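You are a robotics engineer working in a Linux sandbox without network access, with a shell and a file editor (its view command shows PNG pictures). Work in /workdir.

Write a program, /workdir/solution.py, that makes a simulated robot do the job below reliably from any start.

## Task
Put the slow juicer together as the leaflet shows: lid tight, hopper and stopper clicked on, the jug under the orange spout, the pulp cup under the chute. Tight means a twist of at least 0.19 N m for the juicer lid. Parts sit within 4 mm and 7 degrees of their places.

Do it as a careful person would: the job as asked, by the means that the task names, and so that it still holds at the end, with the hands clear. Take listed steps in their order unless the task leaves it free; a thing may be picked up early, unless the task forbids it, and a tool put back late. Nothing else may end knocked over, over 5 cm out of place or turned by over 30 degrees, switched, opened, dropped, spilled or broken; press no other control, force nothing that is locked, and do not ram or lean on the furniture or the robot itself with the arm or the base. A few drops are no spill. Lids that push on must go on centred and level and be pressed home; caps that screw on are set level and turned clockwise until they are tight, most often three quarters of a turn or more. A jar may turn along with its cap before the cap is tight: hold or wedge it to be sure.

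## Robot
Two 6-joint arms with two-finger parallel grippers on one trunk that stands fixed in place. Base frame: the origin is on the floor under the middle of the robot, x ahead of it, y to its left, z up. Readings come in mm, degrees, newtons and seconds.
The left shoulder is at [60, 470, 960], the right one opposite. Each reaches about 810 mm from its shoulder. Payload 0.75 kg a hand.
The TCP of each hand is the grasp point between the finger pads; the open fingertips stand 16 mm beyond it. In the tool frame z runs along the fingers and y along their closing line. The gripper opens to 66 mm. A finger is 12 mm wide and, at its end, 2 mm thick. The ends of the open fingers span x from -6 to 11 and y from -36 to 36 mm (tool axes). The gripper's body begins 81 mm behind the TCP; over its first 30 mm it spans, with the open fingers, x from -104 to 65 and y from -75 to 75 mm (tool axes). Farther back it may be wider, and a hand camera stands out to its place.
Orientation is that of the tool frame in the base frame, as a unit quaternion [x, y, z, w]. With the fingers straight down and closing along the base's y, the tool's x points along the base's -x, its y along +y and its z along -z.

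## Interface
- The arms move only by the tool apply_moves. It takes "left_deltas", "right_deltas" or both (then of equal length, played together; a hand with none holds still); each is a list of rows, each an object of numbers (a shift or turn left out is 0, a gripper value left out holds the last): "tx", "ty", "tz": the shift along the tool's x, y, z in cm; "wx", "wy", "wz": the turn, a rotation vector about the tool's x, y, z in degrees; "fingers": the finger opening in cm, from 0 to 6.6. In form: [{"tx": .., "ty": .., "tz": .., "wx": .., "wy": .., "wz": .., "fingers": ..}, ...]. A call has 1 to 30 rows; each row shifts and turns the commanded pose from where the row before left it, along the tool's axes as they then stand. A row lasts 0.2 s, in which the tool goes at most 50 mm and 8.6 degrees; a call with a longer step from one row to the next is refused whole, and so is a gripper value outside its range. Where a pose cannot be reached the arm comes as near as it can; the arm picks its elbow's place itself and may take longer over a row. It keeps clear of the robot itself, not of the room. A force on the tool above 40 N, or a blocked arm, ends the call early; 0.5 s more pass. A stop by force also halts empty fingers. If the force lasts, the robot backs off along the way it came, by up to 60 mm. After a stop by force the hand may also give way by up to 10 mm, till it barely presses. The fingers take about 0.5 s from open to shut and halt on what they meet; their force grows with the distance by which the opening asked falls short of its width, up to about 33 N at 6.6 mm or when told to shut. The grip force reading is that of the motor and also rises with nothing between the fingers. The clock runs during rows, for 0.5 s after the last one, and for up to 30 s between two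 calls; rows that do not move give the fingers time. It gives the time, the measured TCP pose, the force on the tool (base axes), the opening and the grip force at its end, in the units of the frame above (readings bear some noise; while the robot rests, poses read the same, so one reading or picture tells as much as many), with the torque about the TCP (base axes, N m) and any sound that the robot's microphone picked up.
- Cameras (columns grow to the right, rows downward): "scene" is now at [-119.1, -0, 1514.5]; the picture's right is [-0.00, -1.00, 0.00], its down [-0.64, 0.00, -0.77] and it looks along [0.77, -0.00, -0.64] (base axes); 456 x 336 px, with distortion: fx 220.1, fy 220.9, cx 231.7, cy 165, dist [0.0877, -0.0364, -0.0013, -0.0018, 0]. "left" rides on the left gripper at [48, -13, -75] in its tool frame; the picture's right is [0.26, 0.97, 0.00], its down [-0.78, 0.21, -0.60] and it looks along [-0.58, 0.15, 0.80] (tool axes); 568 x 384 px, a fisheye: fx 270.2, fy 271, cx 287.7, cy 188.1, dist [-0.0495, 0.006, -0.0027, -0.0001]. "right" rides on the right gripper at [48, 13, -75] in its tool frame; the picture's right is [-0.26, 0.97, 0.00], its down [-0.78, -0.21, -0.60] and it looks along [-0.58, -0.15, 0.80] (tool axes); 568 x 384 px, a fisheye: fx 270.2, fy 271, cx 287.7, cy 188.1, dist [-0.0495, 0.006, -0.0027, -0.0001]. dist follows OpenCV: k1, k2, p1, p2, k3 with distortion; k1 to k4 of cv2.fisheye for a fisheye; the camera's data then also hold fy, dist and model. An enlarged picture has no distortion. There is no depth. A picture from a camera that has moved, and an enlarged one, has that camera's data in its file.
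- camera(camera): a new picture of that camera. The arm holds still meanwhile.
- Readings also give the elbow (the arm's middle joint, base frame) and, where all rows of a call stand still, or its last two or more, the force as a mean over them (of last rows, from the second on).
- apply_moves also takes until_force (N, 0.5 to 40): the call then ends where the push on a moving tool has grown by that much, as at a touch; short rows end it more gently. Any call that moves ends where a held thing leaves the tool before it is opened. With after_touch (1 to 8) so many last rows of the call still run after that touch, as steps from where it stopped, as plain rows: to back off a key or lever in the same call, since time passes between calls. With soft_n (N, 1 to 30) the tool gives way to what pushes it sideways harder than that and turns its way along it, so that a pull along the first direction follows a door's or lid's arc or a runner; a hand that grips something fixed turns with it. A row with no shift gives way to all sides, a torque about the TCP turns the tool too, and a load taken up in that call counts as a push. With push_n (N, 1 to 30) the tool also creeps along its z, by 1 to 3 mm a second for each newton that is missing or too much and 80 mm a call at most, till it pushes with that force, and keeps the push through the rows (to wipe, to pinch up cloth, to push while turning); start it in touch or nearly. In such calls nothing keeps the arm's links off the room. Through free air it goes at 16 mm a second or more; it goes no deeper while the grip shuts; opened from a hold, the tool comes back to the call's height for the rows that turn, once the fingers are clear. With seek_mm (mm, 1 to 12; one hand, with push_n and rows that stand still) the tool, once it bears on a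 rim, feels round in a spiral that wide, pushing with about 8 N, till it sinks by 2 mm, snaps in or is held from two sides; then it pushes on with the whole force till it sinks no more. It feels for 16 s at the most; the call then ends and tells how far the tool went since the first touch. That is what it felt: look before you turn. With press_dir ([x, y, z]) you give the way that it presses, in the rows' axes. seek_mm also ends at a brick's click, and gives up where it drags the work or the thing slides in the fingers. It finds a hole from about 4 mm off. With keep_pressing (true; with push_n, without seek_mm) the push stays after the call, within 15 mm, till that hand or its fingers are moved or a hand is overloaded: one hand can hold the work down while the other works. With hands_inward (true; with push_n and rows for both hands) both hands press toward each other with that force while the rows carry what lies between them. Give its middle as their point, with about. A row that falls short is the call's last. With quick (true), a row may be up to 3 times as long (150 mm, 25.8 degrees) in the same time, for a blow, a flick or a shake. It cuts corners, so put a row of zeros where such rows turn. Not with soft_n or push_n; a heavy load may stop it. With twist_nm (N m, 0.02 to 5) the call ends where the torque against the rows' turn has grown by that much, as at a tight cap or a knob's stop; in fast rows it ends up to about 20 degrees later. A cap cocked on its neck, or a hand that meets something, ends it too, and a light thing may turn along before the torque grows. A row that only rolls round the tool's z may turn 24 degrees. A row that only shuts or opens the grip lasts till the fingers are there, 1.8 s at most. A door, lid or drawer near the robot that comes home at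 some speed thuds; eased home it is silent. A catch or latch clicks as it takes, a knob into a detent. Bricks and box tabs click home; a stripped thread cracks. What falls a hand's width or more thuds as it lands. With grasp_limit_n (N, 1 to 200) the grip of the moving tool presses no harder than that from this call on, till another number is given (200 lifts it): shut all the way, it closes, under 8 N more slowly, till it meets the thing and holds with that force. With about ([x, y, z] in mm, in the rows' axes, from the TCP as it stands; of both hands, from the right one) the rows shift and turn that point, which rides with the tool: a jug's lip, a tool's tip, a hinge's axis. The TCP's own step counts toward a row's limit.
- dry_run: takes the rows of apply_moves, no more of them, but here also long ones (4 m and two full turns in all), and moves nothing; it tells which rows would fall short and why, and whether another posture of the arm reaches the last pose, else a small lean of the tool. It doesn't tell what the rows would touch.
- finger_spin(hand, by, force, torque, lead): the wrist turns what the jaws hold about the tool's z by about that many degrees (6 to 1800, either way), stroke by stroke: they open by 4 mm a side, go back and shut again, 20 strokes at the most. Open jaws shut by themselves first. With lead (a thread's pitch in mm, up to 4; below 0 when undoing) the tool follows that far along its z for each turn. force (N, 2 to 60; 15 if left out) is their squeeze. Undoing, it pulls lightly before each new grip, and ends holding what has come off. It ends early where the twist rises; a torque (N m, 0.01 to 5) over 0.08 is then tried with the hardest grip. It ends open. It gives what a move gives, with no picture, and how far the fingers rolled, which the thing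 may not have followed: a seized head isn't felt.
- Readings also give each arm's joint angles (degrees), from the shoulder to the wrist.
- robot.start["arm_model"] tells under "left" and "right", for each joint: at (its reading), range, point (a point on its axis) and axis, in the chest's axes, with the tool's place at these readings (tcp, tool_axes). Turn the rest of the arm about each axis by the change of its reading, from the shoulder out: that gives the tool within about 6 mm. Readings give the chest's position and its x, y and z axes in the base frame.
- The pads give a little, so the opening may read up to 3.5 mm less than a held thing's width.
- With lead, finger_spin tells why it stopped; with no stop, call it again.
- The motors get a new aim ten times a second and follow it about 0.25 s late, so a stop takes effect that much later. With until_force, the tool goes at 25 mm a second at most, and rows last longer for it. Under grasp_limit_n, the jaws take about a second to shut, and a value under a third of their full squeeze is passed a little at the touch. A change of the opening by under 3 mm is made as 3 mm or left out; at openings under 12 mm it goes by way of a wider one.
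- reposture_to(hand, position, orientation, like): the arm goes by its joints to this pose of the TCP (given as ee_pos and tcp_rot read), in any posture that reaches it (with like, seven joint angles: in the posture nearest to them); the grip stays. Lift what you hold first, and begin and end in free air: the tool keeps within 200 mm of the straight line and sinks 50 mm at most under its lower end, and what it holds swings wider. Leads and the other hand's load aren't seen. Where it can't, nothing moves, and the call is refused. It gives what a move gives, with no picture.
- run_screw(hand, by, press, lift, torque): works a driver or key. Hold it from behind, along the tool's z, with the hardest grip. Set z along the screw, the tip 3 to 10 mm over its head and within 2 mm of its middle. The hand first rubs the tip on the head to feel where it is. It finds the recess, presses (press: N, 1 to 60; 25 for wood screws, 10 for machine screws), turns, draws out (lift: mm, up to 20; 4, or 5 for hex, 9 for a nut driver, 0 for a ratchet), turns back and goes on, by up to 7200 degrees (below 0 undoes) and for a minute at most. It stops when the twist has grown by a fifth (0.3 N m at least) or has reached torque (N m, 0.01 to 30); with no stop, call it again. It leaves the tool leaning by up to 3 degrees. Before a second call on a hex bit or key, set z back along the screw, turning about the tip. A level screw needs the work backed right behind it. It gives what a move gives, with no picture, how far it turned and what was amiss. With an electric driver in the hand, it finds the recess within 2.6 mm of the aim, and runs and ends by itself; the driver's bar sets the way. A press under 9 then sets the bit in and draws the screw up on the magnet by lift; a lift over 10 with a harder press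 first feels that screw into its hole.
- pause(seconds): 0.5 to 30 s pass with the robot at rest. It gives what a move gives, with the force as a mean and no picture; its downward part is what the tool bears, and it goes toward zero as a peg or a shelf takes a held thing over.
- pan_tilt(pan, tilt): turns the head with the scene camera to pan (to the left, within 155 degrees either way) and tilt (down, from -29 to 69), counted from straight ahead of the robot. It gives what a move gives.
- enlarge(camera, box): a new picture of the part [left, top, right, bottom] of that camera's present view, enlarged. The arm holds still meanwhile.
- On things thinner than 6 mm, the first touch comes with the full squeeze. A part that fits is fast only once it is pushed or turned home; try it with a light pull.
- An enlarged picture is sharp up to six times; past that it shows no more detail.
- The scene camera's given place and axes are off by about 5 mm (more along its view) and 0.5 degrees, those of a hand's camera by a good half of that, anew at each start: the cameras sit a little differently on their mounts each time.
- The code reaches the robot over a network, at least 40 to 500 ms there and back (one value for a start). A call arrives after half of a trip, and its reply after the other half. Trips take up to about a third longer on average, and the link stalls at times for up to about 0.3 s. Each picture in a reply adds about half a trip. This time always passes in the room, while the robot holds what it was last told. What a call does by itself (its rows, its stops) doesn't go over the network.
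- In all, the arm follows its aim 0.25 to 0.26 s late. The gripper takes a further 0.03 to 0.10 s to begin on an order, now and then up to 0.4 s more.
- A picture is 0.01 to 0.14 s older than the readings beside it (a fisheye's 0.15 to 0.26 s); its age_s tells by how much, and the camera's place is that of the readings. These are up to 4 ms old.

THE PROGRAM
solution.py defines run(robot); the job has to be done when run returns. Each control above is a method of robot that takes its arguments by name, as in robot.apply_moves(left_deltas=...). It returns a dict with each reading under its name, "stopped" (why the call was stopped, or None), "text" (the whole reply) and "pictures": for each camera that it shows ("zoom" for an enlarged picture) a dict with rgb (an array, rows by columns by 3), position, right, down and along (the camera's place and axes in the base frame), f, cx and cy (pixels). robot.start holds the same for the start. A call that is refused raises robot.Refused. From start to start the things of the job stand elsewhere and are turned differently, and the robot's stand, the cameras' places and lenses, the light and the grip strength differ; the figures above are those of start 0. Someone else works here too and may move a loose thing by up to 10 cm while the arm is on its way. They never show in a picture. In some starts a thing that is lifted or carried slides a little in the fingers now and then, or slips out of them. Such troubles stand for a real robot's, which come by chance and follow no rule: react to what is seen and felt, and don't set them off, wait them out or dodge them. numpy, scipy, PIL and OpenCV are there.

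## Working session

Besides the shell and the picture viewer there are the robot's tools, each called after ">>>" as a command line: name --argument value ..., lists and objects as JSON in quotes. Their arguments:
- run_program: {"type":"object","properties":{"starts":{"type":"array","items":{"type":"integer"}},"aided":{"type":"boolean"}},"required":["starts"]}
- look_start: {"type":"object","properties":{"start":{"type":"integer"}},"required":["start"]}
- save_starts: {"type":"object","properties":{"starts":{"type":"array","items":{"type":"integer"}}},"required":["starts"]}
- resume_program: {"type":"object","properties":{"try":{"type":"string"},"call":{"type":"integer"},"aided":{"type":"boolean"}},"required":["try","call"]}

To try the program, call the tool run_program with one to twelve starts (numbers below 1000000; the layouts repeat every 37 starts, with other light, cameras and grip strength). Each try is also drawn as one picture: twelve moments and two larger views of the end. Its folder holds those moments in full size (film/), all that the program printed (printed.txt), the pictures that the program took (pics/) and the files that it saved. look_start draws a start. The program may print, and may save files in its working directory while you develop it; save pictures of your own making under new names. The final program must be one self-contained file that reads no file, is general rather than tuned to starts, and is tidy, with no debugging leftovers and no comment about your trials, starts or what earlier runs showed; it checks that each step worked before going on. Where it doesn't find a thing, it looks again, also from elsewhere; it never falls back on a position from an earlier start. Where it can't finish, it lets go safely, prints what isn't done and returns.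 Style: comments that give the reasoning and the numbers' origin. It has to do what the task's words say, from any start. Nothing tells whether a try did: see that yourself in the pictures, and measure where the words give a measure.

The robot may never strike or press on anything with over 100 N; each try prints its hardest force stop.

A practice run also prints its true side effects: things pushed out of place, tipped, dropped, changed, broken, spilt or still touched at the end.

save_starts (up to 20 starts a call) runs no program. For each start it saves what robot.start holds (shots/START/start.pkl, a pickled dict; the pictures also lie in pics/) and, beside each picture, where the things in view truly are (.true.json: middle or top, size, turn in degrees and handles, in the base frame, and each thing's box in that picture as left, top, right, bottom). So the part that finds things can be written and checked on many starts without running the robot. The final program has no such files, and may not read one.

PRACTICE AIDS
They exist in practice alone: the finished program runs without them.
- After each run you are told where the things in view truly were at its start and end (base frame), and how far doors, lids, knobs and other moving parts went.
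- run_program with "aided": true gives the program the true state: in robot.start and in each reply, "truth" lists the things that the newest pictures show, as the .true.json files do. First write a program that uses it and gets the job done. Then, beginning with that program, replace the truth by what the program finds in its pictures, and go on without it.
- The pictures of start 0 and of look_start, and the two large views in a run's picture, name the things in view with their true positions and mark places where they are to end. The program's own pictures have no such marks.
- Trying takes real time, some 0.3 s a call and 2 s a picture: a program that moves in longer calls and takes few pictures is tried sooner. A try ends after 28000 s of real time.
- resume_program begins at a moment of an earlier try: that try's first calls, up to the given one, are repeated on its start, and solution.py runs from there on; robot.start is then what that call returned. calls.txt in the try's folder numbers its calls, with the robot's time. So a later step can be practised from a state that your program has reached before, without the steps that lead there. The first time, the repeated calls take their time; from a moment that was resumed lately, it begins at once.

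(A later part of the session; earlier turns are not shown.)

```bash
cd /workdir; cat src/d_eyes.py src/d_find.py
```

```text
from src.c_arm import *
# ----------------------------------------------------------------------------
# Looking: the believed edges of everything in view are drawn onto the picture's.
# ----------------------------------------------------------------------------

def visible_edges(view, shape, M, screens=(), spacing=4.5):
    """Points and across-directions (in the shape's frame) of the edges that the view should show of a shape at M."""
    eye, middle = view.pose[:3, 3], apply(M, shape.middle)
    local_eye, scale = apply(inv(M), eye), view.lens["f"] / max(norm(middle - eye), 60)
    none = np.zeros((0, 3)), np.zeros((0, 3))
    off_axis = np.arccos(np.clip(unit(middle - eye) @ view.pose[:3, 2], -1, 1))
    if off_axis - np.arcsin(min(1, shape.reach / norm(middle - eye))) > view.half_angle:
        return none
    X, N, outline, which = shape.edges(local_eye, np.clip(spacing / scale, 1, min(9, shape.reach / 8)))
    keep = np.nonzero(view.shows(view.project(apply(M, X))))[0]
    keep = keep[~shape.hides((X + 0.3 * N * outline[:, None])[keep], local_eye, which=which[keep])]
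    for screen, S, grow in screens:
        if len(keep):
            keep = keep[~screen.hides(apply(inv(S) @ M, X[keep]), apply(inv(S), eye), grow)]
    return (X[keep], N[keep]) if len(keep) > 5 else none


def pixel_rates(view, X, about):
    """Pixels of the points X, and how a twist about a point moves them: (6, n, 2)."""
    uv = view.project(X)
    steps = [np.eye(3)[k] + 0 * X for k in range(3)] + [np.radians(np.cross(np.eye(3)[k], X - about)) for k in range(3)]
    return uv, np.array([view.project(X + step) - uv for step in steps])


class Eyes:
    def __init__(self, robot, belief, arms, things):
        self.robot, self.belief, self.arms, self.things = robot, belief, arms, things
        self.head = Body(belief, "scene")
        self.wide = {arm.side: View(robot.start["pictures"][arm.side]) for arm in arms}
        for arm in arms:
            self.wide[arm.side].mount(arm.camera, self.wide[arm.side].pose)
        self.dice = np.random.default_rng(0)

    def aim_head(self, tilt):
        self.robot.pan_tilt(pan=0, tilt=tilt)
        self.head.put(self.picture(self.head).pose, six(9, 0.6))

    def picture(self, camera):
        view = View(self.robot.camera(camera=camera.name)["pictures"][camera.name])
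        self.wide[camera.name] = view.mount(camera, view.pose)
        if camera.parent:  # the arm may have crept since it was read
            camera.parent.q = camera.parent.angles(view.pose @ inv(camera.local))[0]
        return view

    def zoom(self, camera, point, field):
        """An enlarged picture, about `field` mm wide round a point."""
        wide, arm = self.wide[camera.name], camera.parent
        wide.follow()
        width = np.clip(field * wide.lens["f"] / norm(point - wide.pose[:3, 3]), wide.size[0] / 6, wide.size[0] / 2)
        half = width / 2 * (np.ones(2) if arm else wide.size / wide.size[0])
        uv = np.clip(wide.project(point), half, wide.size - half)
        reply = self.robot.enlarge(camera=camera.name, box=[float(b) for b in (*(uv - half), *(uv + half))])
        return View(reply["pictures"]["zoom"]).mount(camera, arm.tool(arm.q) @ camera.local if arm else camera.local)

    def panorama(self):
        """The table in one picture, pieced together from enlarged ones. It is taken bare of the arms."""
        def matrix(lens):
            return (np.array([[lens["f"], 0, lens["cx"]], [0, lens["f"], lens["cy"]], [0, 0, 1]])
                    @ [lens["right"], lens["down"], lens["along"]])

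        lens = {key: self.wide["scene"].lens[key] for key in ("position", "right", "down", "along")}
        lens.update(f=800, cx=700, cy=340)
        total = np.zeros((540, 1400, 4), np.float32)
        for x, y in itertools.product((370, 680), (-540, -180, 180, 540)):
            tile = self.zoom(self.head, np.array([x, y, TABLE + 40]), 520)
            fade = np.outer(*[np.hanning(n) for n in tile.size[::-1]])[..., None]  # a seam would look like an edge
            total += cv2.warpPerspective(np.float32(np.dstack([tile.lens["rgb"] * fade, fade])),
                                         matrix(lens) @ np.linalg.inv(matrix(tile.lens)), total.shape[1::-1])
        lens["rgb"] = total[..., :3] / np.maximum(total[..., 3:], 1e-9)
        return View({**lens, "bare": True}).mount(self.head, self.head.local)

    def arms_in(self, view):
        return [] if "bare" in view.lens else self.arms

    def screens(self, view, but=None):
        """All that may hide something in this view, each with the margin that its edges are given."""
        out = [(b.shape, b.pose, -0.4 if b.name == "board" else 1.5) for b in self.things.values() if b.known and b is not but]
        for arm in self.arms_in(view):
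            out += [(f.shape, f.pose, 1.5) for f in arm.fingers.values() if f is not but]
            if view.camera is not arm.camera:
                out += [(HAND, arm.pose, 3), (arm.limbs(), np.eye(4), 5)]
        return out

    def sights(self, views, only=None):
        """The edges that each view should show of each body."""
        out = []
        for view in views:
            view.follow()
            fingers = [f for arm in self.arms_in(view) for f in arm.fingers.values()]
            for body in only or fingers + [b for b in self.things.values() if b.known]:
                # Only the wedge of a finger is modelled closely enough to measure by, and not at an enlarged close-up.
                if body.name == "finger" and body.parent is view.camera.parent and "dist" not in view.lens:
                    continue
                X, N = visible_edges(view, body.shape, body.pose, self.screens(view, body))
                keep = X[:, 2] > -30 if body.name == "finger" else slice(None)
                if len(X[keep]):
                    out.append((view, body, X[keep], N[keep]))
        return out

    def leeway(self, group):
        """How far these sights of one view may be off together: rows and spread of their twist, and the sd in pixels."""
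        view, lead = max(group, key=lambda s: len(s[2]))[:2]
        view.follow()
        about = apply(lead.pose, lead.shape.middle)
        rows = carry(-about) @ (lead.motion() - view.camera.motion())
        value, axes = np.linalg.eigh(rows @ self.belief.cov @ rows.T)
        spread = axes * np.sqrt(np.maximum(value, 0))
        X = np.vstack([apply(b.pose, X) for _, b, X, _ in group])
        N = np.vstack([N @ b.pose[:3, :3].T for _, b, _, N in group])
        X, N = X[::len(X) // 350 + 1], N[::len(X) // 350 + 1]
        d = view.across(X, N)[1]
        sd = np.median(norm(np.einsum("knc,nc,kj->nj", pixel_rates(view, X, about)[1], d, spread)))
        return X, d, about, rows, spread, sd

    def home_in(self, view, sights):
        """Tries guesses drawn from the belief, so that the fine fit starts within a few pixels of the edges.

        Things that can only be off together are tried together, and those with the most edges first.
        """
        mine, variance = sorted((s for s in sights if s[0] is view), key=lambda s: -len(s[2])), np.diag(self.belief.cov)
        own = [s for s in mine if s[1].name == "finger" and s[1].parent is view.camera.parent]
        hands = [[s for s in mine if s[1].parent is arm] for arm in self.arms if arm is not view.camera.parent]
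        firm = [s for s in mine if s[1].parent not in self.arms and np.all(variance[s[1].slot][:5] < [150, 150, 150, 1, 1])]
        for group in [own, firm, *hands] + [[s] for s in mine if s[1].name != "finger"]:
            points = sum(len(s[2]) for s in group)
            if points < 25:
                continue
            X, d, about, rows, spread, sd = self.leeway(group)
            if sd < 2.5 or (group is not own and points < 8 * sd and all(s[1].name == "finger" for s in group)):
                continue
            centre = np.zeros(6)
            for count, share in ((int(np.clip(100 * sd ** 2, 1000, 6000)), 1.4), (600, 0.3), (300, 0.1)):
                twist = spread @ centre
                uv, rates = pixel_rates(view, about + twist[:3] + (X - about) @ rot(twist[3:]).T, about + twist[:3])
                draws = np.vstack([np.zeros(6), share * self.dice.standard_normal((count, 6))])
                shifts = ((draws @ spread.T) @ rates.reshape(6, -1)).reshape(len(draws), -1, 2)
                score = view.agreement(view.edge_maps(4 if sd * share > 4 else 2), uv + shifts, d)
                centre = centre + draws[np.argmax(score - 0.004 * norm(centre + draws) ** 2)]
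            self.belief.tell(rows, spread @ centre, six(0.7, 0.3))

    def register(self, views, only=None):
        """Updates the belief by these pictures. Tells, for each thing they should show, how many edge points it had."""
        belief = self.belief
        prior, cov = belief.x.copy(), belief.cov.copy()
        sights = self.sights(views, only)
        for view in views:
            self.home_in(view, sights)
        vague = {sight[:2] for sight in sights if self.leeway([sight])[-1] > 4}
        belief.cov, doubted = cov, set()
        for reach in (8, 6, 5, 4, 3, 3, 2.5):
            if reach in (8, 4):
                sights = [sight for sight in self.sights(views, only) if sight[:2] not in vague]
            H, g, hits = np.zeros(cov.shape), np.zeros(len(cov)), {}
            for view, body, X, N in sights:
                view.follow()
                M = body.pose
                about = apply(M, X.mean(0))
                info, pull, hit = edge_pull(view, apply(M, X), N @ M[:3, :3].T, about, reach)
                hits.setdefault(body, []).append(hit)
                if body not in doubted:
                    # However many points agree, the shapes and the lens are only this good.
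                    slop = six(1.5, 0.3) if body.name == "board" else six(0.15, 0.15)
                    damp = np.linalg.inv(np.eye(6) + info @ np.diag(slop ** 2))
                    rows = carry(-about) @ (body.motion() - view.camera.motion())
                    H, g = H + rows.T @ damp @ info @ rows, g + rows.T @ damp @ pull
            hits = {body: np.concatenate(h) for body, h in hits.items()}
            if reach <= 4:
                doubted = {body for body, h in hits.items() if h.mean() < FAINT}
            inverse = np.linalg.inv(np.eye(len(cov)) + H @ cov)
            belief.x = prior + cov @ inverse @ (g + H @ (belief.x - prior))
        belief.cov = (cov @ inverse + (cov @ inverse).T) / 2
        for body, h in hits.items():
            body.support = h.mean()
        return {body: len(h) for body, h in hits.items()}


FAINT = 0.25  # a thing with fewer of its edges confirmed is not where it is believed to be


def edge_pull(view, X, N, about, reach):
    """Normal equations for the twist about a point that lays these edges on the picture's, and which are met."""
    miss, scale, sure = view.match(X, N, reach)
    weight = sure / (1 + (miss * scale / (0.35 * reach)) ** 2) ** 2 / ((0.7 / scale) ** 2 + 0.2 ** 2) / 3
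    J = np.c_[N, np.radians(np.cross(X - about, N))]
    return J.T @ (J * weight[:, None]), J.T @ (weight * miss), sure * (np.abs(miss) < 0.3 + 1 / scale)
from src.d_eyes import *
# ----------------------------------------------------------------------------
# Finding things anywhere on the table: each is tried at every place, and in
# every way that it can rest, for edges of its outline beside its colour.
# ----------------------------------------------------------------------------

def grid(xs, ys, step):
    return np.stack(np.meshgrid(np.arange(*xs, step), np.arange(*ys, step), [0.0]), -1).reshape(-1, 3)


def ground(board, P):
    """The height of what lies under the points: the board or the table."""
    on = np.all(np.abs(apply(inv(board.pose), P)[..., :2]) < board.shape.box[1, :2], -1)
    return board.pose[2, 3] + on * board.shape.box[1, 2]


def lying_tilts(shape):
    """The tilts at which a round thing lies on one straight stretch of its outline without falling over."""
    rz = np.vstack([s.rz for s in shape.solids if isinstance(s, Lathe) and not s.at.any()])
    rim = rz[ConvexHull(rz).vertices]
    along, middle = np.roll(rim, -1, 0) - rim, np.array([0, shape.middle[2]]) - rim
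    under = np.sum(middle * unit(along), 1)
    tilts = np.degrees(np.arctan2(along[:, 1], along[:, 0]))
    return [t for t in tilts[(under > -3) & (under < norm(along) + 3) & (norm(along) > 6)] if t > 30]


class Search:
    SURE = 0.5  # the share of its edges that a thing must show; where it truly is, it shows 0.6 to 0.9

    def __init__(self, eyes, views):
        self.eyes, self.views, self.board = eyes, views, eyes.things["board"]

    def wood(self, view):
        """The board's colour in this picture, which stands for the light and the camera's cast."""
        uv = view.project(apply(self.board.pose, grid((-150, 151), (-380, 381), 20)))
        tones = view.sample(uv[None])[0][view.shows(uv)]
        return np.median(tones if len(tones) > 20 else view.tones.reshape(-1, 3), 0)

    def unexplained(self, view, name):
        """How near each pixel is to this thing's colour; 0 where something known is."""
        like = view.likeness(self.wood(view) + COLOURS[name])
        for shape, M, _ in self.eyes.screens(view, self.board):
            for solid in shape.solids:
                P = apply(M, solid.skin(25))
                uv = view.project(P[(P - view.pose[:3, 3]) @ view.pose[:3, 2] > 0])
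                if len(uv):
                    outline = cv2.convexHull(np.int32(np.clip(uv, -2000, 4000).round()))
                    cv2.fillConvexPoly(like, outline, 0)
                    cv2.polylines(like, [outline], True, 0, 5)
        return like

    def scores(self, shape, poses, maps):
        """How well the pictures agree with each of these poses, which differ in place only."""
        total, cells = np.zeros(len(poses)), np.unique(poses[:, :2, 3] // 160, axis=0, return_inverse=True)[1].ravel()
        for cell, (view, edges) in itertools.product(range(cells.max() + 1), zip(self.views, maps)):
            k = np.nonzero(cells == cell)[0]
            M = poses[k].mean(0)
            X, N = visible_edges(view, shape, M, spacing=8)
            if len(X):
                uv = view.project(apply(poses[k], X))
                score = view.agreement(edges, uv, view.across(apply(M, X), N @ M[:3, :3].T)[1])
                total[k] += np.where(view.shows(uv).mean(1) > 0.6, np.maximum(score, 0), 0)
        return total

    def rested(self, shape, attitude, places):
        """Poses of a shape in this attitude, let down with its middle over each of the places."""
        P = apply(attitude, shape.skin(5) - shape.middle * UP)
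        low = P[ConvexHull(P).vertices]
        low = low[low[:, 2] < low[:, 2].min() + 13]
        poses = np.tile(attitude @ pose(p=-shape.middle * UP), (len(places), 1, 1))
        poses[:, :3, 3] += places + (ground(self.board, places[:, None] + low) - low[:, 2]).max(1)[:, None] * UP
        return poses

    def peaks(self, shape, poses, scores, count):
        """The best poses that are not in a known thing's place, nor near a better one."""
        out = []
        for k in np.argsort(-scores)[:1000]:
            P = apply(poses[k], shape.skin(12))
            taken = any(b.shape.dist(apply(inv(b.pose), P)).min() < -3 or norm(b.pose[:3, 3] - poses[k][:3, 3]) < 25
                        for b in self.eyes.things.values() if b.known and b is not self.board)
            apart = np.sort([norm(apply(M, shape.skin(12)) - P).max() for M in out] + [1e3, 1e3])
            if not taken and apart[0] > 25 and apart[1] > 130:
                out.append(poses[k])
                if DEBUG: print('        score',scores[k].round(2),poses[k][:3,3].round())
                if len(out) == count:
                    break
        return out

    def board_guess(self):
        """The board is yellower than the table along all four sides, whatever else stands on parts of them."""
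        view, places, total = self.views[0], grid((300, 750), (-300, 300), 4) + (TABLE + 12) * UP, 0
        corners = self.board.shape.box[1] * np.array([(-1, -1, 0), (1, -1, 0), (1, 1, 0), (-1, 1, 0)])
        for a, b in zip(corners, np.roll(corners, -1, 0)):
            X, outward = places[:, None] + spaced(a, b, norm(b - a) / 24), np.cross(unit(b - a), UP)
            inner, outer = (view.sample(view.project(X + mm * outward))[..., 2] for mm in (-8, 8))
            total = total + np.tanh(np.median(inner - outer, 1) / 0.06)
        return pose(p=places[total.argmax()] - 12 * UP)

    def guesses(self, name):
        """Poses of a thing with their uncertainty: standing ones first, then those that lean on the board's edge or lie."""
        if name == "board":
            yield self.board_guess(), [8, 8, 0.3, 0.1, 0.1, 1]
            return
        shape = Shape(*[s for s in SHAPES[name].solids if isinstance(s, Lathe) and not s.at.any()])
        places, maps = grid((-230, 280), (-600, 601), 5) + self.board.pose[:3, 3] * [1, 1, 0], []
        places = places[LEAFLET.dist(apply(inv(self.board.pose), places + (TABLE + 10) * UP)) > 10]
        fill, P = 0, places + (TABLE + 12 + 0.8 * shape.middle[2]) * UP
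        for view in self.views:
            view.follow()
            like, uv = self.unexplained(view, name), view.project(P)
            maps.append(view.edge_maps(4) * cv2.dilate(np.minimum(2 * like, 1), np.ones((7, 7))))
            fill = fill + view.sample(uv[None], cv2.GaussianBlur(like, (0, 0), 0.2 * shape.reach))[0, :, 0] * view.shows(uv)
        poses = self.rested(shape, np.eye(4), places)
        poses = poses[poses[:, 2, 3] < ground(self.board, places) + 1]
        standing = self.peaks(shape, poses, self.scores(shape, poses, maps), 3)
        for M in standing[:1]:
            yield self.turned(name, M), [5, 5, 0.3, 0.3, 0.3, 3]
        near, foot = places[np.argsort(-fill)[:900]], shape.solids[-1].rz[1, 0]
        for tilts, sd in (((11, 15, 20), [7, 7, 0.5, 4, 4, 4]), (lying_tilts(shape), [5, 5, 1.5, 4, 4, 8])):
            sets = []
            for tilt, way in itertools.product(tilts, range(0, 360, 20)):
                poses = self.rested(shape, spin(way) @ hinge(1, tilt) @ spin(-way), near)
                if tilt < 30:  # leaning, it touches the table with one side of its foot and has the other over the board
                    low, high = (apply(poses, apply(spin(way), (s * foot, 0, 0))[None])[:, 0] for s in (1, -1))
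                    poses = poses[(low[:, 2] < TABLE + 4) & (ground(self.board, high) > TABLE + 6)]
                if len(poses) and (tilt < 175 or way == 0):
                    sets.append(poses)
            if sets:
                for M in self.peaks(shape, np.vstack(sets), np.concatenate([self.scores(shape, s, maps) for s in sets]), 3):
                    yield self.turned(name, M), sd
        for M in standing[1:]:
            yield self.turned(name, M), [5, 5, 0.3, 0.3, 0.3, 3]

    def turned(self, name, M):
        """The pose turned about its axis so that the part's orange piece lies on the most orange."""
        if name not in PARTS or not PARTS[name].period:
            return M
        poses = M @ spin(np.arange(0, 360, 3))
        P, total = apply(poses, SHAPES[name].solids[-1].skin(5)), 0
        for view in self.views:
            uv = view.project(P)
            orange = cv2.GaussianBlur(view.likeness(self.wood(view) + ORANGE), (0, 0), 2)
            total = total + (view.sample(uv, orange)[..., 0] * view.shows(uv)).mean(1)
        return poses[np.argmax(total)]

    def find(self, name):
        """Fits each guess to the pictures, and keeps the best if enough of its edges are there."""
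        body, belief = self.eyes.things[name], self.eyes.belief
        body.forget()
        before, best = (belief.x, belief.cov), None
        for M, sd in self.guesses(name):
            belief.x, belief.cov = before[0].copy(), before[1].copy()
            body.put(M, six(0, 0))
            P = apply(M, body.shape.skin(8))
            body.shake(sd, P[P[:, 2] < P[:, 2].min() + 1].mean(0))  # it stays on the ground where it touches
            points = self.eyes.register(self.views, [body]).get(body, 0)
            if DEBUG: print('     ',name,apply(M,body.shape.middle*UP).round(),round(lean(M)),'->',apply(body.pose,body.shape.middle*UP).round(),round(lean(body.pose)),points,round(body.support,2))
            merit = body.support - 0.12 * (lean(M) > 30)  # from one side a standing thing may look like a lying one
            if points > 12 and body.support > (self.SURE if name in COLOURS else FAINT) and (not best or merit > best[0]):
                best = merit, body.support, M, belief.x, belief.cov
            body.local, (belief.x, belief.cov) = None, before
            if best and best[0] > self.SURE + 0.15:
                break
        if best:
            body.support, body.local, belief.x, belief.cov = best[1:]
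        return body.known
DEBUG=False
```

```bash
cd /workdir; cat src/e_plan.py src/f_moves.py
```

```text
from src.d_find import *
# ----------------------------------------------------------------------------
# Planning: clearance, ways through the air, and how to take and set down a part.
# ----------------------------------------------------------------------------

PAD = np.array([2.0, 0, 10])  # the middle of the fingers' contact, in the tool frame
TURNS = np.arange(0, 360, 15)
HOVER = 55  # from this far off a part is looked at before the fingers go round it


def hand_points(opening):
    return np.vstack([HAND.skin(14)] + [FINGERS[s].skin(5) + (0, s * opening / 2, 0) for s in FINGERS])


def strain(q):
    """How awkward a posture is: a stretched elbow jerks, and joints near their ends leave no room to correct."""
    over = np.maximum(np.array([-140, -50, 50, -40, 35, -140]) - q, 0) + np.maximum(q - [140, 65, 140, 40, 105, 140], 0)
    return np.sum((over / [15, 10, 16, 45, 15, 18]) ** 2, -1) + (q[..., 3] / 70) ** 2


@dataclass
class Transfer:
    """One way to take a part and set it down."""

    arm: Arm
    grasp: np.ndarray   # the tool in the part's frame
    turn: float         # by how much the part ends turned about its axis from the goal's pose
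    cost: float


class Planner:
    def __init__(self, arms, things):
        self.arms, self.things = arms, things

    def obstacles(self, arm, skip=()):
        out = [(b.shape, b.pose) for b in self.things.values() if b.known and b.parent is not arm and b.name not in skip]
        for other in self.arms:
            if other is not arm:
                out += [(HAND, other.pose), (other.limbs(), np.eye(4))] + [(f.shape, f.pose) for f in other.fingers.values()]
        return out + [(LEAFLET, self.things["board"].pose)]

    def room(self, P, obstacles, most=40):
        """The least distance of each set of points (sets, n, 3) from the table and the obstacles, up to `most`."""
        least = np.minimum(P[..., 2] - self.things["board"].pose[2, 3], most)
        for shape, M in obstacles:
            Q = apply(inv(M), P.reshape(-1, 3)).reshape(P.shape)
            near = np.all((Q > shape.box[0] - most) & (Q < shape.box[1] + most), -1)
            if near.any():
                least[near] = np.minimum(least[near], shape.dist(Q[near]))
        return least.min(-1)

    def clearance(self, arm, q, points, obstacles):
        """The same for the forearm and for points that ride on the tool, at each of a stack of readings."""
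        frames = arm.frames(q)
        forearm = apply(frames[2], np.linspace(0, arm.links[1], 8)[:, None] * UP)
        return np.minimum(self.room(apply(arm.true(q), points), obstacles), self.room(forearm, obstacles, 85) - 45)

    def route(self, arm, goal):
        """A way to the readings `goal`: up, across and down, as low as keeps 25 mm from everything."""
        points, obstacles = hand_points(arm.opening)[::2], self.obstacles(arm)
        if arm.held:
            points = np.vstack([points, apply(arm.held.relative, arm.held.shape.skin(9))])
        ends = self.clearance(arm, np.array([arm.q, goal]), points, obstacles)

        def raised(q, mm):
            H = arm.true(q)
            straight, fine = arm.reading_for(shifted(H, mm * UP))
            swing = np.degrees(mm / max(norm(H[:2, 3] - arm.shoulder[:2]), 250))
            return straight if fine and straight[2] > 30 else np.clip(q + [0, -swing, 0, 0, swing, 0], arm.LOW, arm.HIGH)

        best, lifts = None, (0, 30, 60, 100, 150, 210)
        for a, b in sorted(itertools.product(lifts, lifts), key=sum):
            if best and best[0] < 0.25 * (a + b):
                break
            corners = [arm.q, raised(arm.q, a / 2), raised(arm.q, a), raised(goal, b), raised(goal, b / 2), goal]
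            q = np.vstack([np.linspace(u, v, int(stride(arm.tool(u), arm.tool(v)) / 18) + 2)[1:]
                           for u, v in zip(corners, corners[1:])])
            place = arm.tool(np.vstack([arm.q, q]))[:, :3, 3]
            gone = np.cumsum(norm(np.diff(place, axis=0)))
            wanted = np.minimum(np.minimum(ends[0] + 0.2 * gone, ends[1] + 0.2 * (gone[-1] - gone)), 25)
            free = self.clearance(arm, q, points, obstacles)
            cost = 0.25 * (a + b) + 12 * np.maximum(wanted - free, 0).max()
            if np.all(free > 0.5 * wanted - 2) and (best is None or cost < best[0]):
                best = cost, corners[1:]
        if best is None:
            raise Trouble(f"no free way for the {arm.side} hand")
        return best[1]

    @staticmethod
    def holds(part):
        """Tool poses in the part's frame (variant, turn round its axis), and what speaks against each variant.

        The fingers close across the wall or the axis; the hand may pitch about that line. Pitched forward, its
        camera looks in under the part and the arm reaches farther.
        """
        pitches = np.arange(-70, 71, 10) if part.radius else np.arange(-100, 101, 10)
        variants = [(side, pitch) for side in ((1, -1) if part.radius else (1,)) for pitch in pitches]
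        poses = [pose(p=(0, side * part.radius, part.height)) @ hinge(0, -side * part.taper) @ hinge(1, 180 - pitch)
                 @ pose(p=-PAD) for side, pitch in variants]
        return spin(TURNS) @ np.array(poses)[:, None], np.array([((pitch - 20) / 30) ** 2 for _, pitch in variants])

    @staticmethod
    def way_in(name, M):
        """A part is come at along its axis, but from above if it lies and is taken round its middle."""
        return M[:3, 2] if lean(M) < 40 or PARTS[name].radius else UP

    def transfer(self, arm, name, start, goal, seated, wish=None):
        """The best way for this arm to bring a part from the pose start to the pose goal, or None.

        A round part may be turned freely on the way.
        """
        part, shape = PARTS[name], SHAPES[name]
        holds, awkward = self.holds(part)
        (drop, lead), others = (part.drop, part.lead) if seated else (0, 0), self.obstacles(arm, skip=[name])
        readings, costs = [], []
        for M, rises in ((start, (0, 12, 30, HOVER)), (goal, np.linspace(drop, lead + 30, 4))):
            q, fine = arm.reading_for(np.array([shifted(M @ holds, r * self.way_in(name, M)) for r in rises]))
            readings.append(q)
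            costs.append(np.where(fine.all(0), (strain(q[0]) + strain(q[-1])) / 2, np.inf))
        keyed = np.where(wrap(TURNS[None] - TURNS[:, None], part.period or 1) == 0, 0, np.inf)
        total = awkward[:, None, None] + costs[0][:, :, None] + costs[1][:, None, :] + keyed
        if wish:
            total += wish(holds)[:, :, None]
        total += (np.abs(readings[0][0][:, :, None, 5] - readings[1][0][:, None, :, 5]) / 150) ** 2
        hands = hand_points(min(part.width + 24, 66)), hand_points(part.width + 10)

        @functools.cache
        def tightness(end, variant, turn):
            """The cost of want of room at one end."""
            if shape.dist(apply(holds[variant, turn], hands[0])).min() < 2:
                return np.inf
            free = self.clearance(arm, readings[end][:, variant, turn], hands[end], others).min()
            return np.inf if free < 0.5 else 0 if end and drop else (max(10 - free, 0) / 4) ** 2

        best = None
        for k in np.argsort(total, axis=None):
            variant, a, b = np.unravel_index(k, total.shape)
            cost, bound = total[variant, a, b], best.cost if best else 1e3
            if cost >= bound:
                break
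            if cost + tightness(0, variant, a) < bound:
                cost += tightness(0, variant, a) + tightness(1, variant, b)
                if cost < bound:
                    best = Transfer(arm, holds[variant, a], TURNS[b] - TURNS[a], cost)
        return best

    def best(self, arms, *job):
        """The cheapest transfer by any of these arms, or None."""
        return min(filter(None, [self.transfer(arm, *job) for arm in arms]), key=lambda way: way.cost, default=None)

    def spots(self, name, near, keep_free):
        """Free places on the board for a part, as poses; roomy ones near the given point come first."""
        board, size = self.things["board"], np.abs(SHAPES[name].box[:, :2]).max()
        xs, ys = (board.shape.box[:, k] + [size + 8, -size - 7] for k in (0, 1))
        places = apply(board.pose, grid(xs, ys, 25) + board.shape.box[1] * UP)
        taken = [(b.shape, b.pose) for b in self.things.values() if b.known and b.name not in ("board", name)] + keep_free
        P = np.vstack([apply(M, shape.skin(12)) for shape, M in taken])
        room = norm(places[:, None, :2] - P[:, :2]).min(1) - size
        order = np.argsort(norm(places[:, :2] - near[:2]) - 4 * np.minimum(room, 45))
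        return [pose(p=places[k]) for k in order if room[k] > 14]

    def stroke(self, arm):
        """The best way for this arm to turn the lid: its cost, the hold, and the turns between which it can swing."""
        lid, (holds, _) = self.things["lid"].pose, self.holds(PARTS["lid"])
        points, others, best = hand_points(66), self.obstacles(arm, skip=["lid"]), (np.inf, None, None)
        for hold in holds[10:17]:  # pitched by 0 to 60 degrees
            q, fine = arm.reading_for(lid @ hold)
            cost = np.where(fine & (self.clearance(arm, q, points, others) > 6), strain(q), np.inf)
            for first, count in itertools.product(range(len(TURNS)), range(3, 8)):
                k = (first - np.arange(count + 1)) % len(TURNS)
                if np.abs(np.diff(q[k], axis=0)).max() < 40:
                    option = cost[k].max() + 30 / count, hold[first], TURNS[count]
                    best = min(best, option, key=lambda o: o[0])
        return best
from src.e_plan import *
# ----------------------------------------------------------------------------
# Handling: finding, taking and setting down
# ----------------------------------------------------------------------------

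class Hands:
    def __init__(self, robot):
        self.robot, self.belief = robot, Belief()
        self.arms = [Arm(robot, side, self.belief) for side in ("left", "right")]
        self.things = {name: Body(self.belief, name, shape) for name, shape in SHAPES.items()}
        self.eyes = Eyes(robot, self.belief, self.arms, self.things)
        self.planner = Planner(self.arms, self.things)

    def home(self, arm):
        """The readings at which an arm is out of the way and its camera has the juicer in view from the side."""
        side = np.sign(arm.shoulder[1])
        return arm.angles(pose(p=(310, 500 * side, 1060)) @ spin(-88 * side) @ hinge(1, 142))[0]

    def move(self, arm, path, pace=30, **options):
        cut = arm.run(path, pace, **options)
        if cut and arm.held and "left the tool" in cut:
            name = arm.held.name
            arm.held = arm.held.forget()
            raise Trouble(f"the {name} slipped out of the fingers")
        if cut:
            raise Trouble(f"the {arm.side} arm was stopped: {cut}")

    def travel(self, arm, H):
        goal, fine = arm.reading_for(H)
        if not fine:
            raise Trouble(f"the {arm.side} hand cannot reach")
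        self.move(arm, self.planner.route(arm, goal), 25 if arm.held else 40)

    def rest(self, arm):
        if np.abs(arm.q - self.home(arm)).max() > 3:
            self.move(arm, self.planner.route(arm, self.home(arm)), 40)
        if arm.opening < 60:  # open fingers hide less
            arm.grip(66)

    def missing(self):
        return [name for name in ("board", *COLOURS) if not self.things[name].known]

    def check(self, views):
        """Takes in these pictures. Tells which loose things are not where they were, and forgets those places."""
        seen = self.eyes.register(views)
        gone = [body for body, points in seen.items()
                if body.name in PARTS and body.parent is None and points > 40 and body.support < FAINT]
        for body in gone + [body for body in self.things.values() if body.parent in gone]:
            body.forget()
        return gone

    def survey(self):
        """Finds all that is not known: by the head's camera, and then from above by those of the hands."""
        for arm in self.arms:
            self.rest(arm)
        whole, board = self.eyes.panorama(), self.things["board"]
        self.check([whole])
        wanted = self.missing()
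        for name in wanted:
            if name != "stopper" and not Search(self.eyes, [whole]).find(name) and name == "board":
                raise Trouble("the board is not to be seen")
        for ahead, aside in ((-110, 330), (-110, 210), (0, 400), (-150, 480)):
            # From one side alone, a small thing or one that seems to lie is easily mistaken.
            doubtful = [name for name in wanted[wanted[:1] == ["board"]:] if self.doubtful(name)]
            if not doubtful:
                break
            for arm in self.arms:
                side = np.sign(arm.shoulder[1])
                H = pose(p=board.pose[:3, 3] + (ahead, aside * side, 340)) @ hinge(1, 180)
                if arm.reading_for(H)[1]:
                    self.travel(arm, H)
            views = [self.eyes.picture(arm.camera) for arm in self.arms]
            self.check(views)
            for name in [name for name in COLOURS if name in doubtful or not self.things[name].known]:
                Search(self.eyes, [whole] + views).find(name)
            wanted = self.missing()

    def doubtful(self, name):
        body = self.things[name]
        return not body.known or lean(body.pose) > 30 or body.support < 0.6

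    def look(self, arm, point, aside=False):
        """Looks at a place with the hand's camera and the head's and, if asked, with the other hand's from the side."""
        if arm.held:
            arm.held.shake(six(0.3, 0.4), PAD)
        places = {body: body.pose[:3, 3] for body in self.things.values() if body.known}
        views = [self.eyes.picture(arm.camera), self.eyes.zoom(self.eyes.head, point, 260)]
        views += [self.eyes.zoom(other.camera, point, 260) for other in self.arms if aside and other is not arm]
        for body in self.check(views):
            Search(self.eyes, [self.eyes.zoom(self.eyes.head, places[body], 420), views[0]]).find(body.name)
        for sd in (3, 8):
            if arm.held and arm.held.support < 0.45:  # it may have slid in the fingers
                arm.held.shake(six(sd, 1.5 * sd), PAD)
                self.eyes.register(views, [arm.held])

    def trim(self, arm, H, point, within):
        """Lines up a point that rides on the tool, so that a turn of the shoulder alone takes it to its place at H.

        The elbow jerks by a millimetre or two whenever it moves, so it is left as it sticks. Tells the shoulder's angle.
        """
        for attempt in range(5):
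            goal = arm.steer(H, point, [0, 1, 3, 4, 5])
            step = np.where(np.arange(6) == 1, arm.q, goal)
            if attempt == 4 or norm(arm.miss(arm.true(step), point)[:2]) < within:
                return goal[1]
            self.move(arm, [step], 8)

    def take_hold(self, arm, name, grasp):
        """Shuts the fingers on a part, with the tool at `grasp` in the part's frame."""
        body, part = self.things[name], PARTS[name]
        planned = body.pose

        def at(mm):
            return shifted(body.pose @ grasp, mm * self.planner.way_in(name, body.pose))

        arm.grip(min(part.width + 24, 66))
        self.travel(arm, at(HOVER))
        if body.parent is None:
            body.shake([2, 2, 0.3, 0.3, 0.3, 0.5] if lean(planned) < 3 else six(2, 3))
        for mm in (18, 0):
            self.look(arm, apply(body.pose, body.shape.middle))
            if not body.known or stride(planned, body.pose @ spin(0 if part.period else -yaw(inv(planned) @ body.pose))) > 45:
                raise Trouble(f"the {name} is not where it was")
            path = arm.line(at(mm))
            if self.planner.clearance(arm, path, hand_points(arm.opening), self.planner.obstacles(arm, [name])).min() < -1:
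                raise Trouble(f"there is no room for the fingers at the {name}")
            self.move(arm, path, 12)
        for _ in range(2):
            if norm(arm.miss(at(0), PAD)[:3]) > 1.5:
                self.move(arm, [arm.steer(at(0), PAD, [0, 1, 3, 4, 5])], 8)
        arm.grip(0, 4)
        if not part.width - 4.5 < arm.opening < part.width + 4:
            raise Trouble(f"the fingers did not shut on the {name} as they should")

    def pick(self, arm, name, grasp):
        body = self.things[name]
        self.take_hold(arm, name, grasp)
        arm.held, arm.taken_from = body, body.pose
        body.ride(arm)
        self.move(arm, arm.line(shifted(arm.pose, 40 * UP)), 10)
        body.shake(six(1.5, 3), PAD)
        self.look(arm, apply(body.pose, body.shape.middle))
        if body.support < FAINT:
            raise Trouble(f"the {name} did not come along")

    def lower(self, arm, at, point, end):
        """Goes down in short steps to the height `end`, or until it lags behind them. Tells the height reached."""
        def height():
            return -arm.miss(at(0), point)[2]

        aim = height()
        while aim > end and height() < aim + 3.5:
            aim = max(min(aim, height()) - 4.5, end)
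            self.move(arm, arm.line(at(aim)), 5, touching=True)
        return height()

    def enter(self, arm, at, point, height):
        """Lines up just above a height, by pictures from three sides, and goes 4 mm below it by the shoulder alone."""
        self.move(arm, arm.line(at(height + 8)), 10)
        for _ in range(3):
            before = arm.q
            self.look(arm, apply(arm.pose, point()), aside=True)
            if abs(arm.miss(at(height + 8), point())[2]) > 4 or norm(arm.miss(at(height), point())[:2]) > 5:
                self.move(arm, arm.line(at(height + 8)), 8)
            shoulder = self.trim(arm, at(height), point(), 0.4)
            if np.abs(arm.q - before).max() < 0.3:
                break
        beyond = np.degrees(4 / norm(arm.pose[:2, 3] - arm.shoulder[:2]))
        self.move(arm, [np.where(np.arange(6) == 1, shoulder + beyond, arm.q)], 3, touching=True)

    def let_go(self, arm, width, way):
        """Opens the fingers a little and draws them back."""
        arm.relax()
        arm.grip(min(width + 11, 66), 3, grasp_limit_n=200)
        if arm.held:
            arm.held.ride(None)
            arm.held.shake([1.5, 1.5, 1.5, 1.5, 1.5, 2])
            arm.held = None
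        self.move(arm, arm.line(shifted(arm.pose, 45 * way)), 10)

    def set_down(self, arm, goal):
        """Stands what the hand holds at a free place."""
        body = arm.held

        def at(mm):
            return shifted(goal, mm * UP) @ inv(body.relative)

        self.travel(arm, at(30))
        body.shake(six(1, 2), PAD)
        self.look(arm, goal[:3, 3])
        self.move(arm, arm.line(at(6)), 8)
        self.lower(arm, at, body.relative[:3, 3], -2.5)
        self.let_go(arm, PARTS[body.name].width, self.planner.way_in(body.name, goal))
        body.settle(goal, [20, 20, 0.3, 0.3, 0.3, 20] if lean(goal) < 3 else six(20, 20))
        self.look(arm, goal[:3, 3])
```

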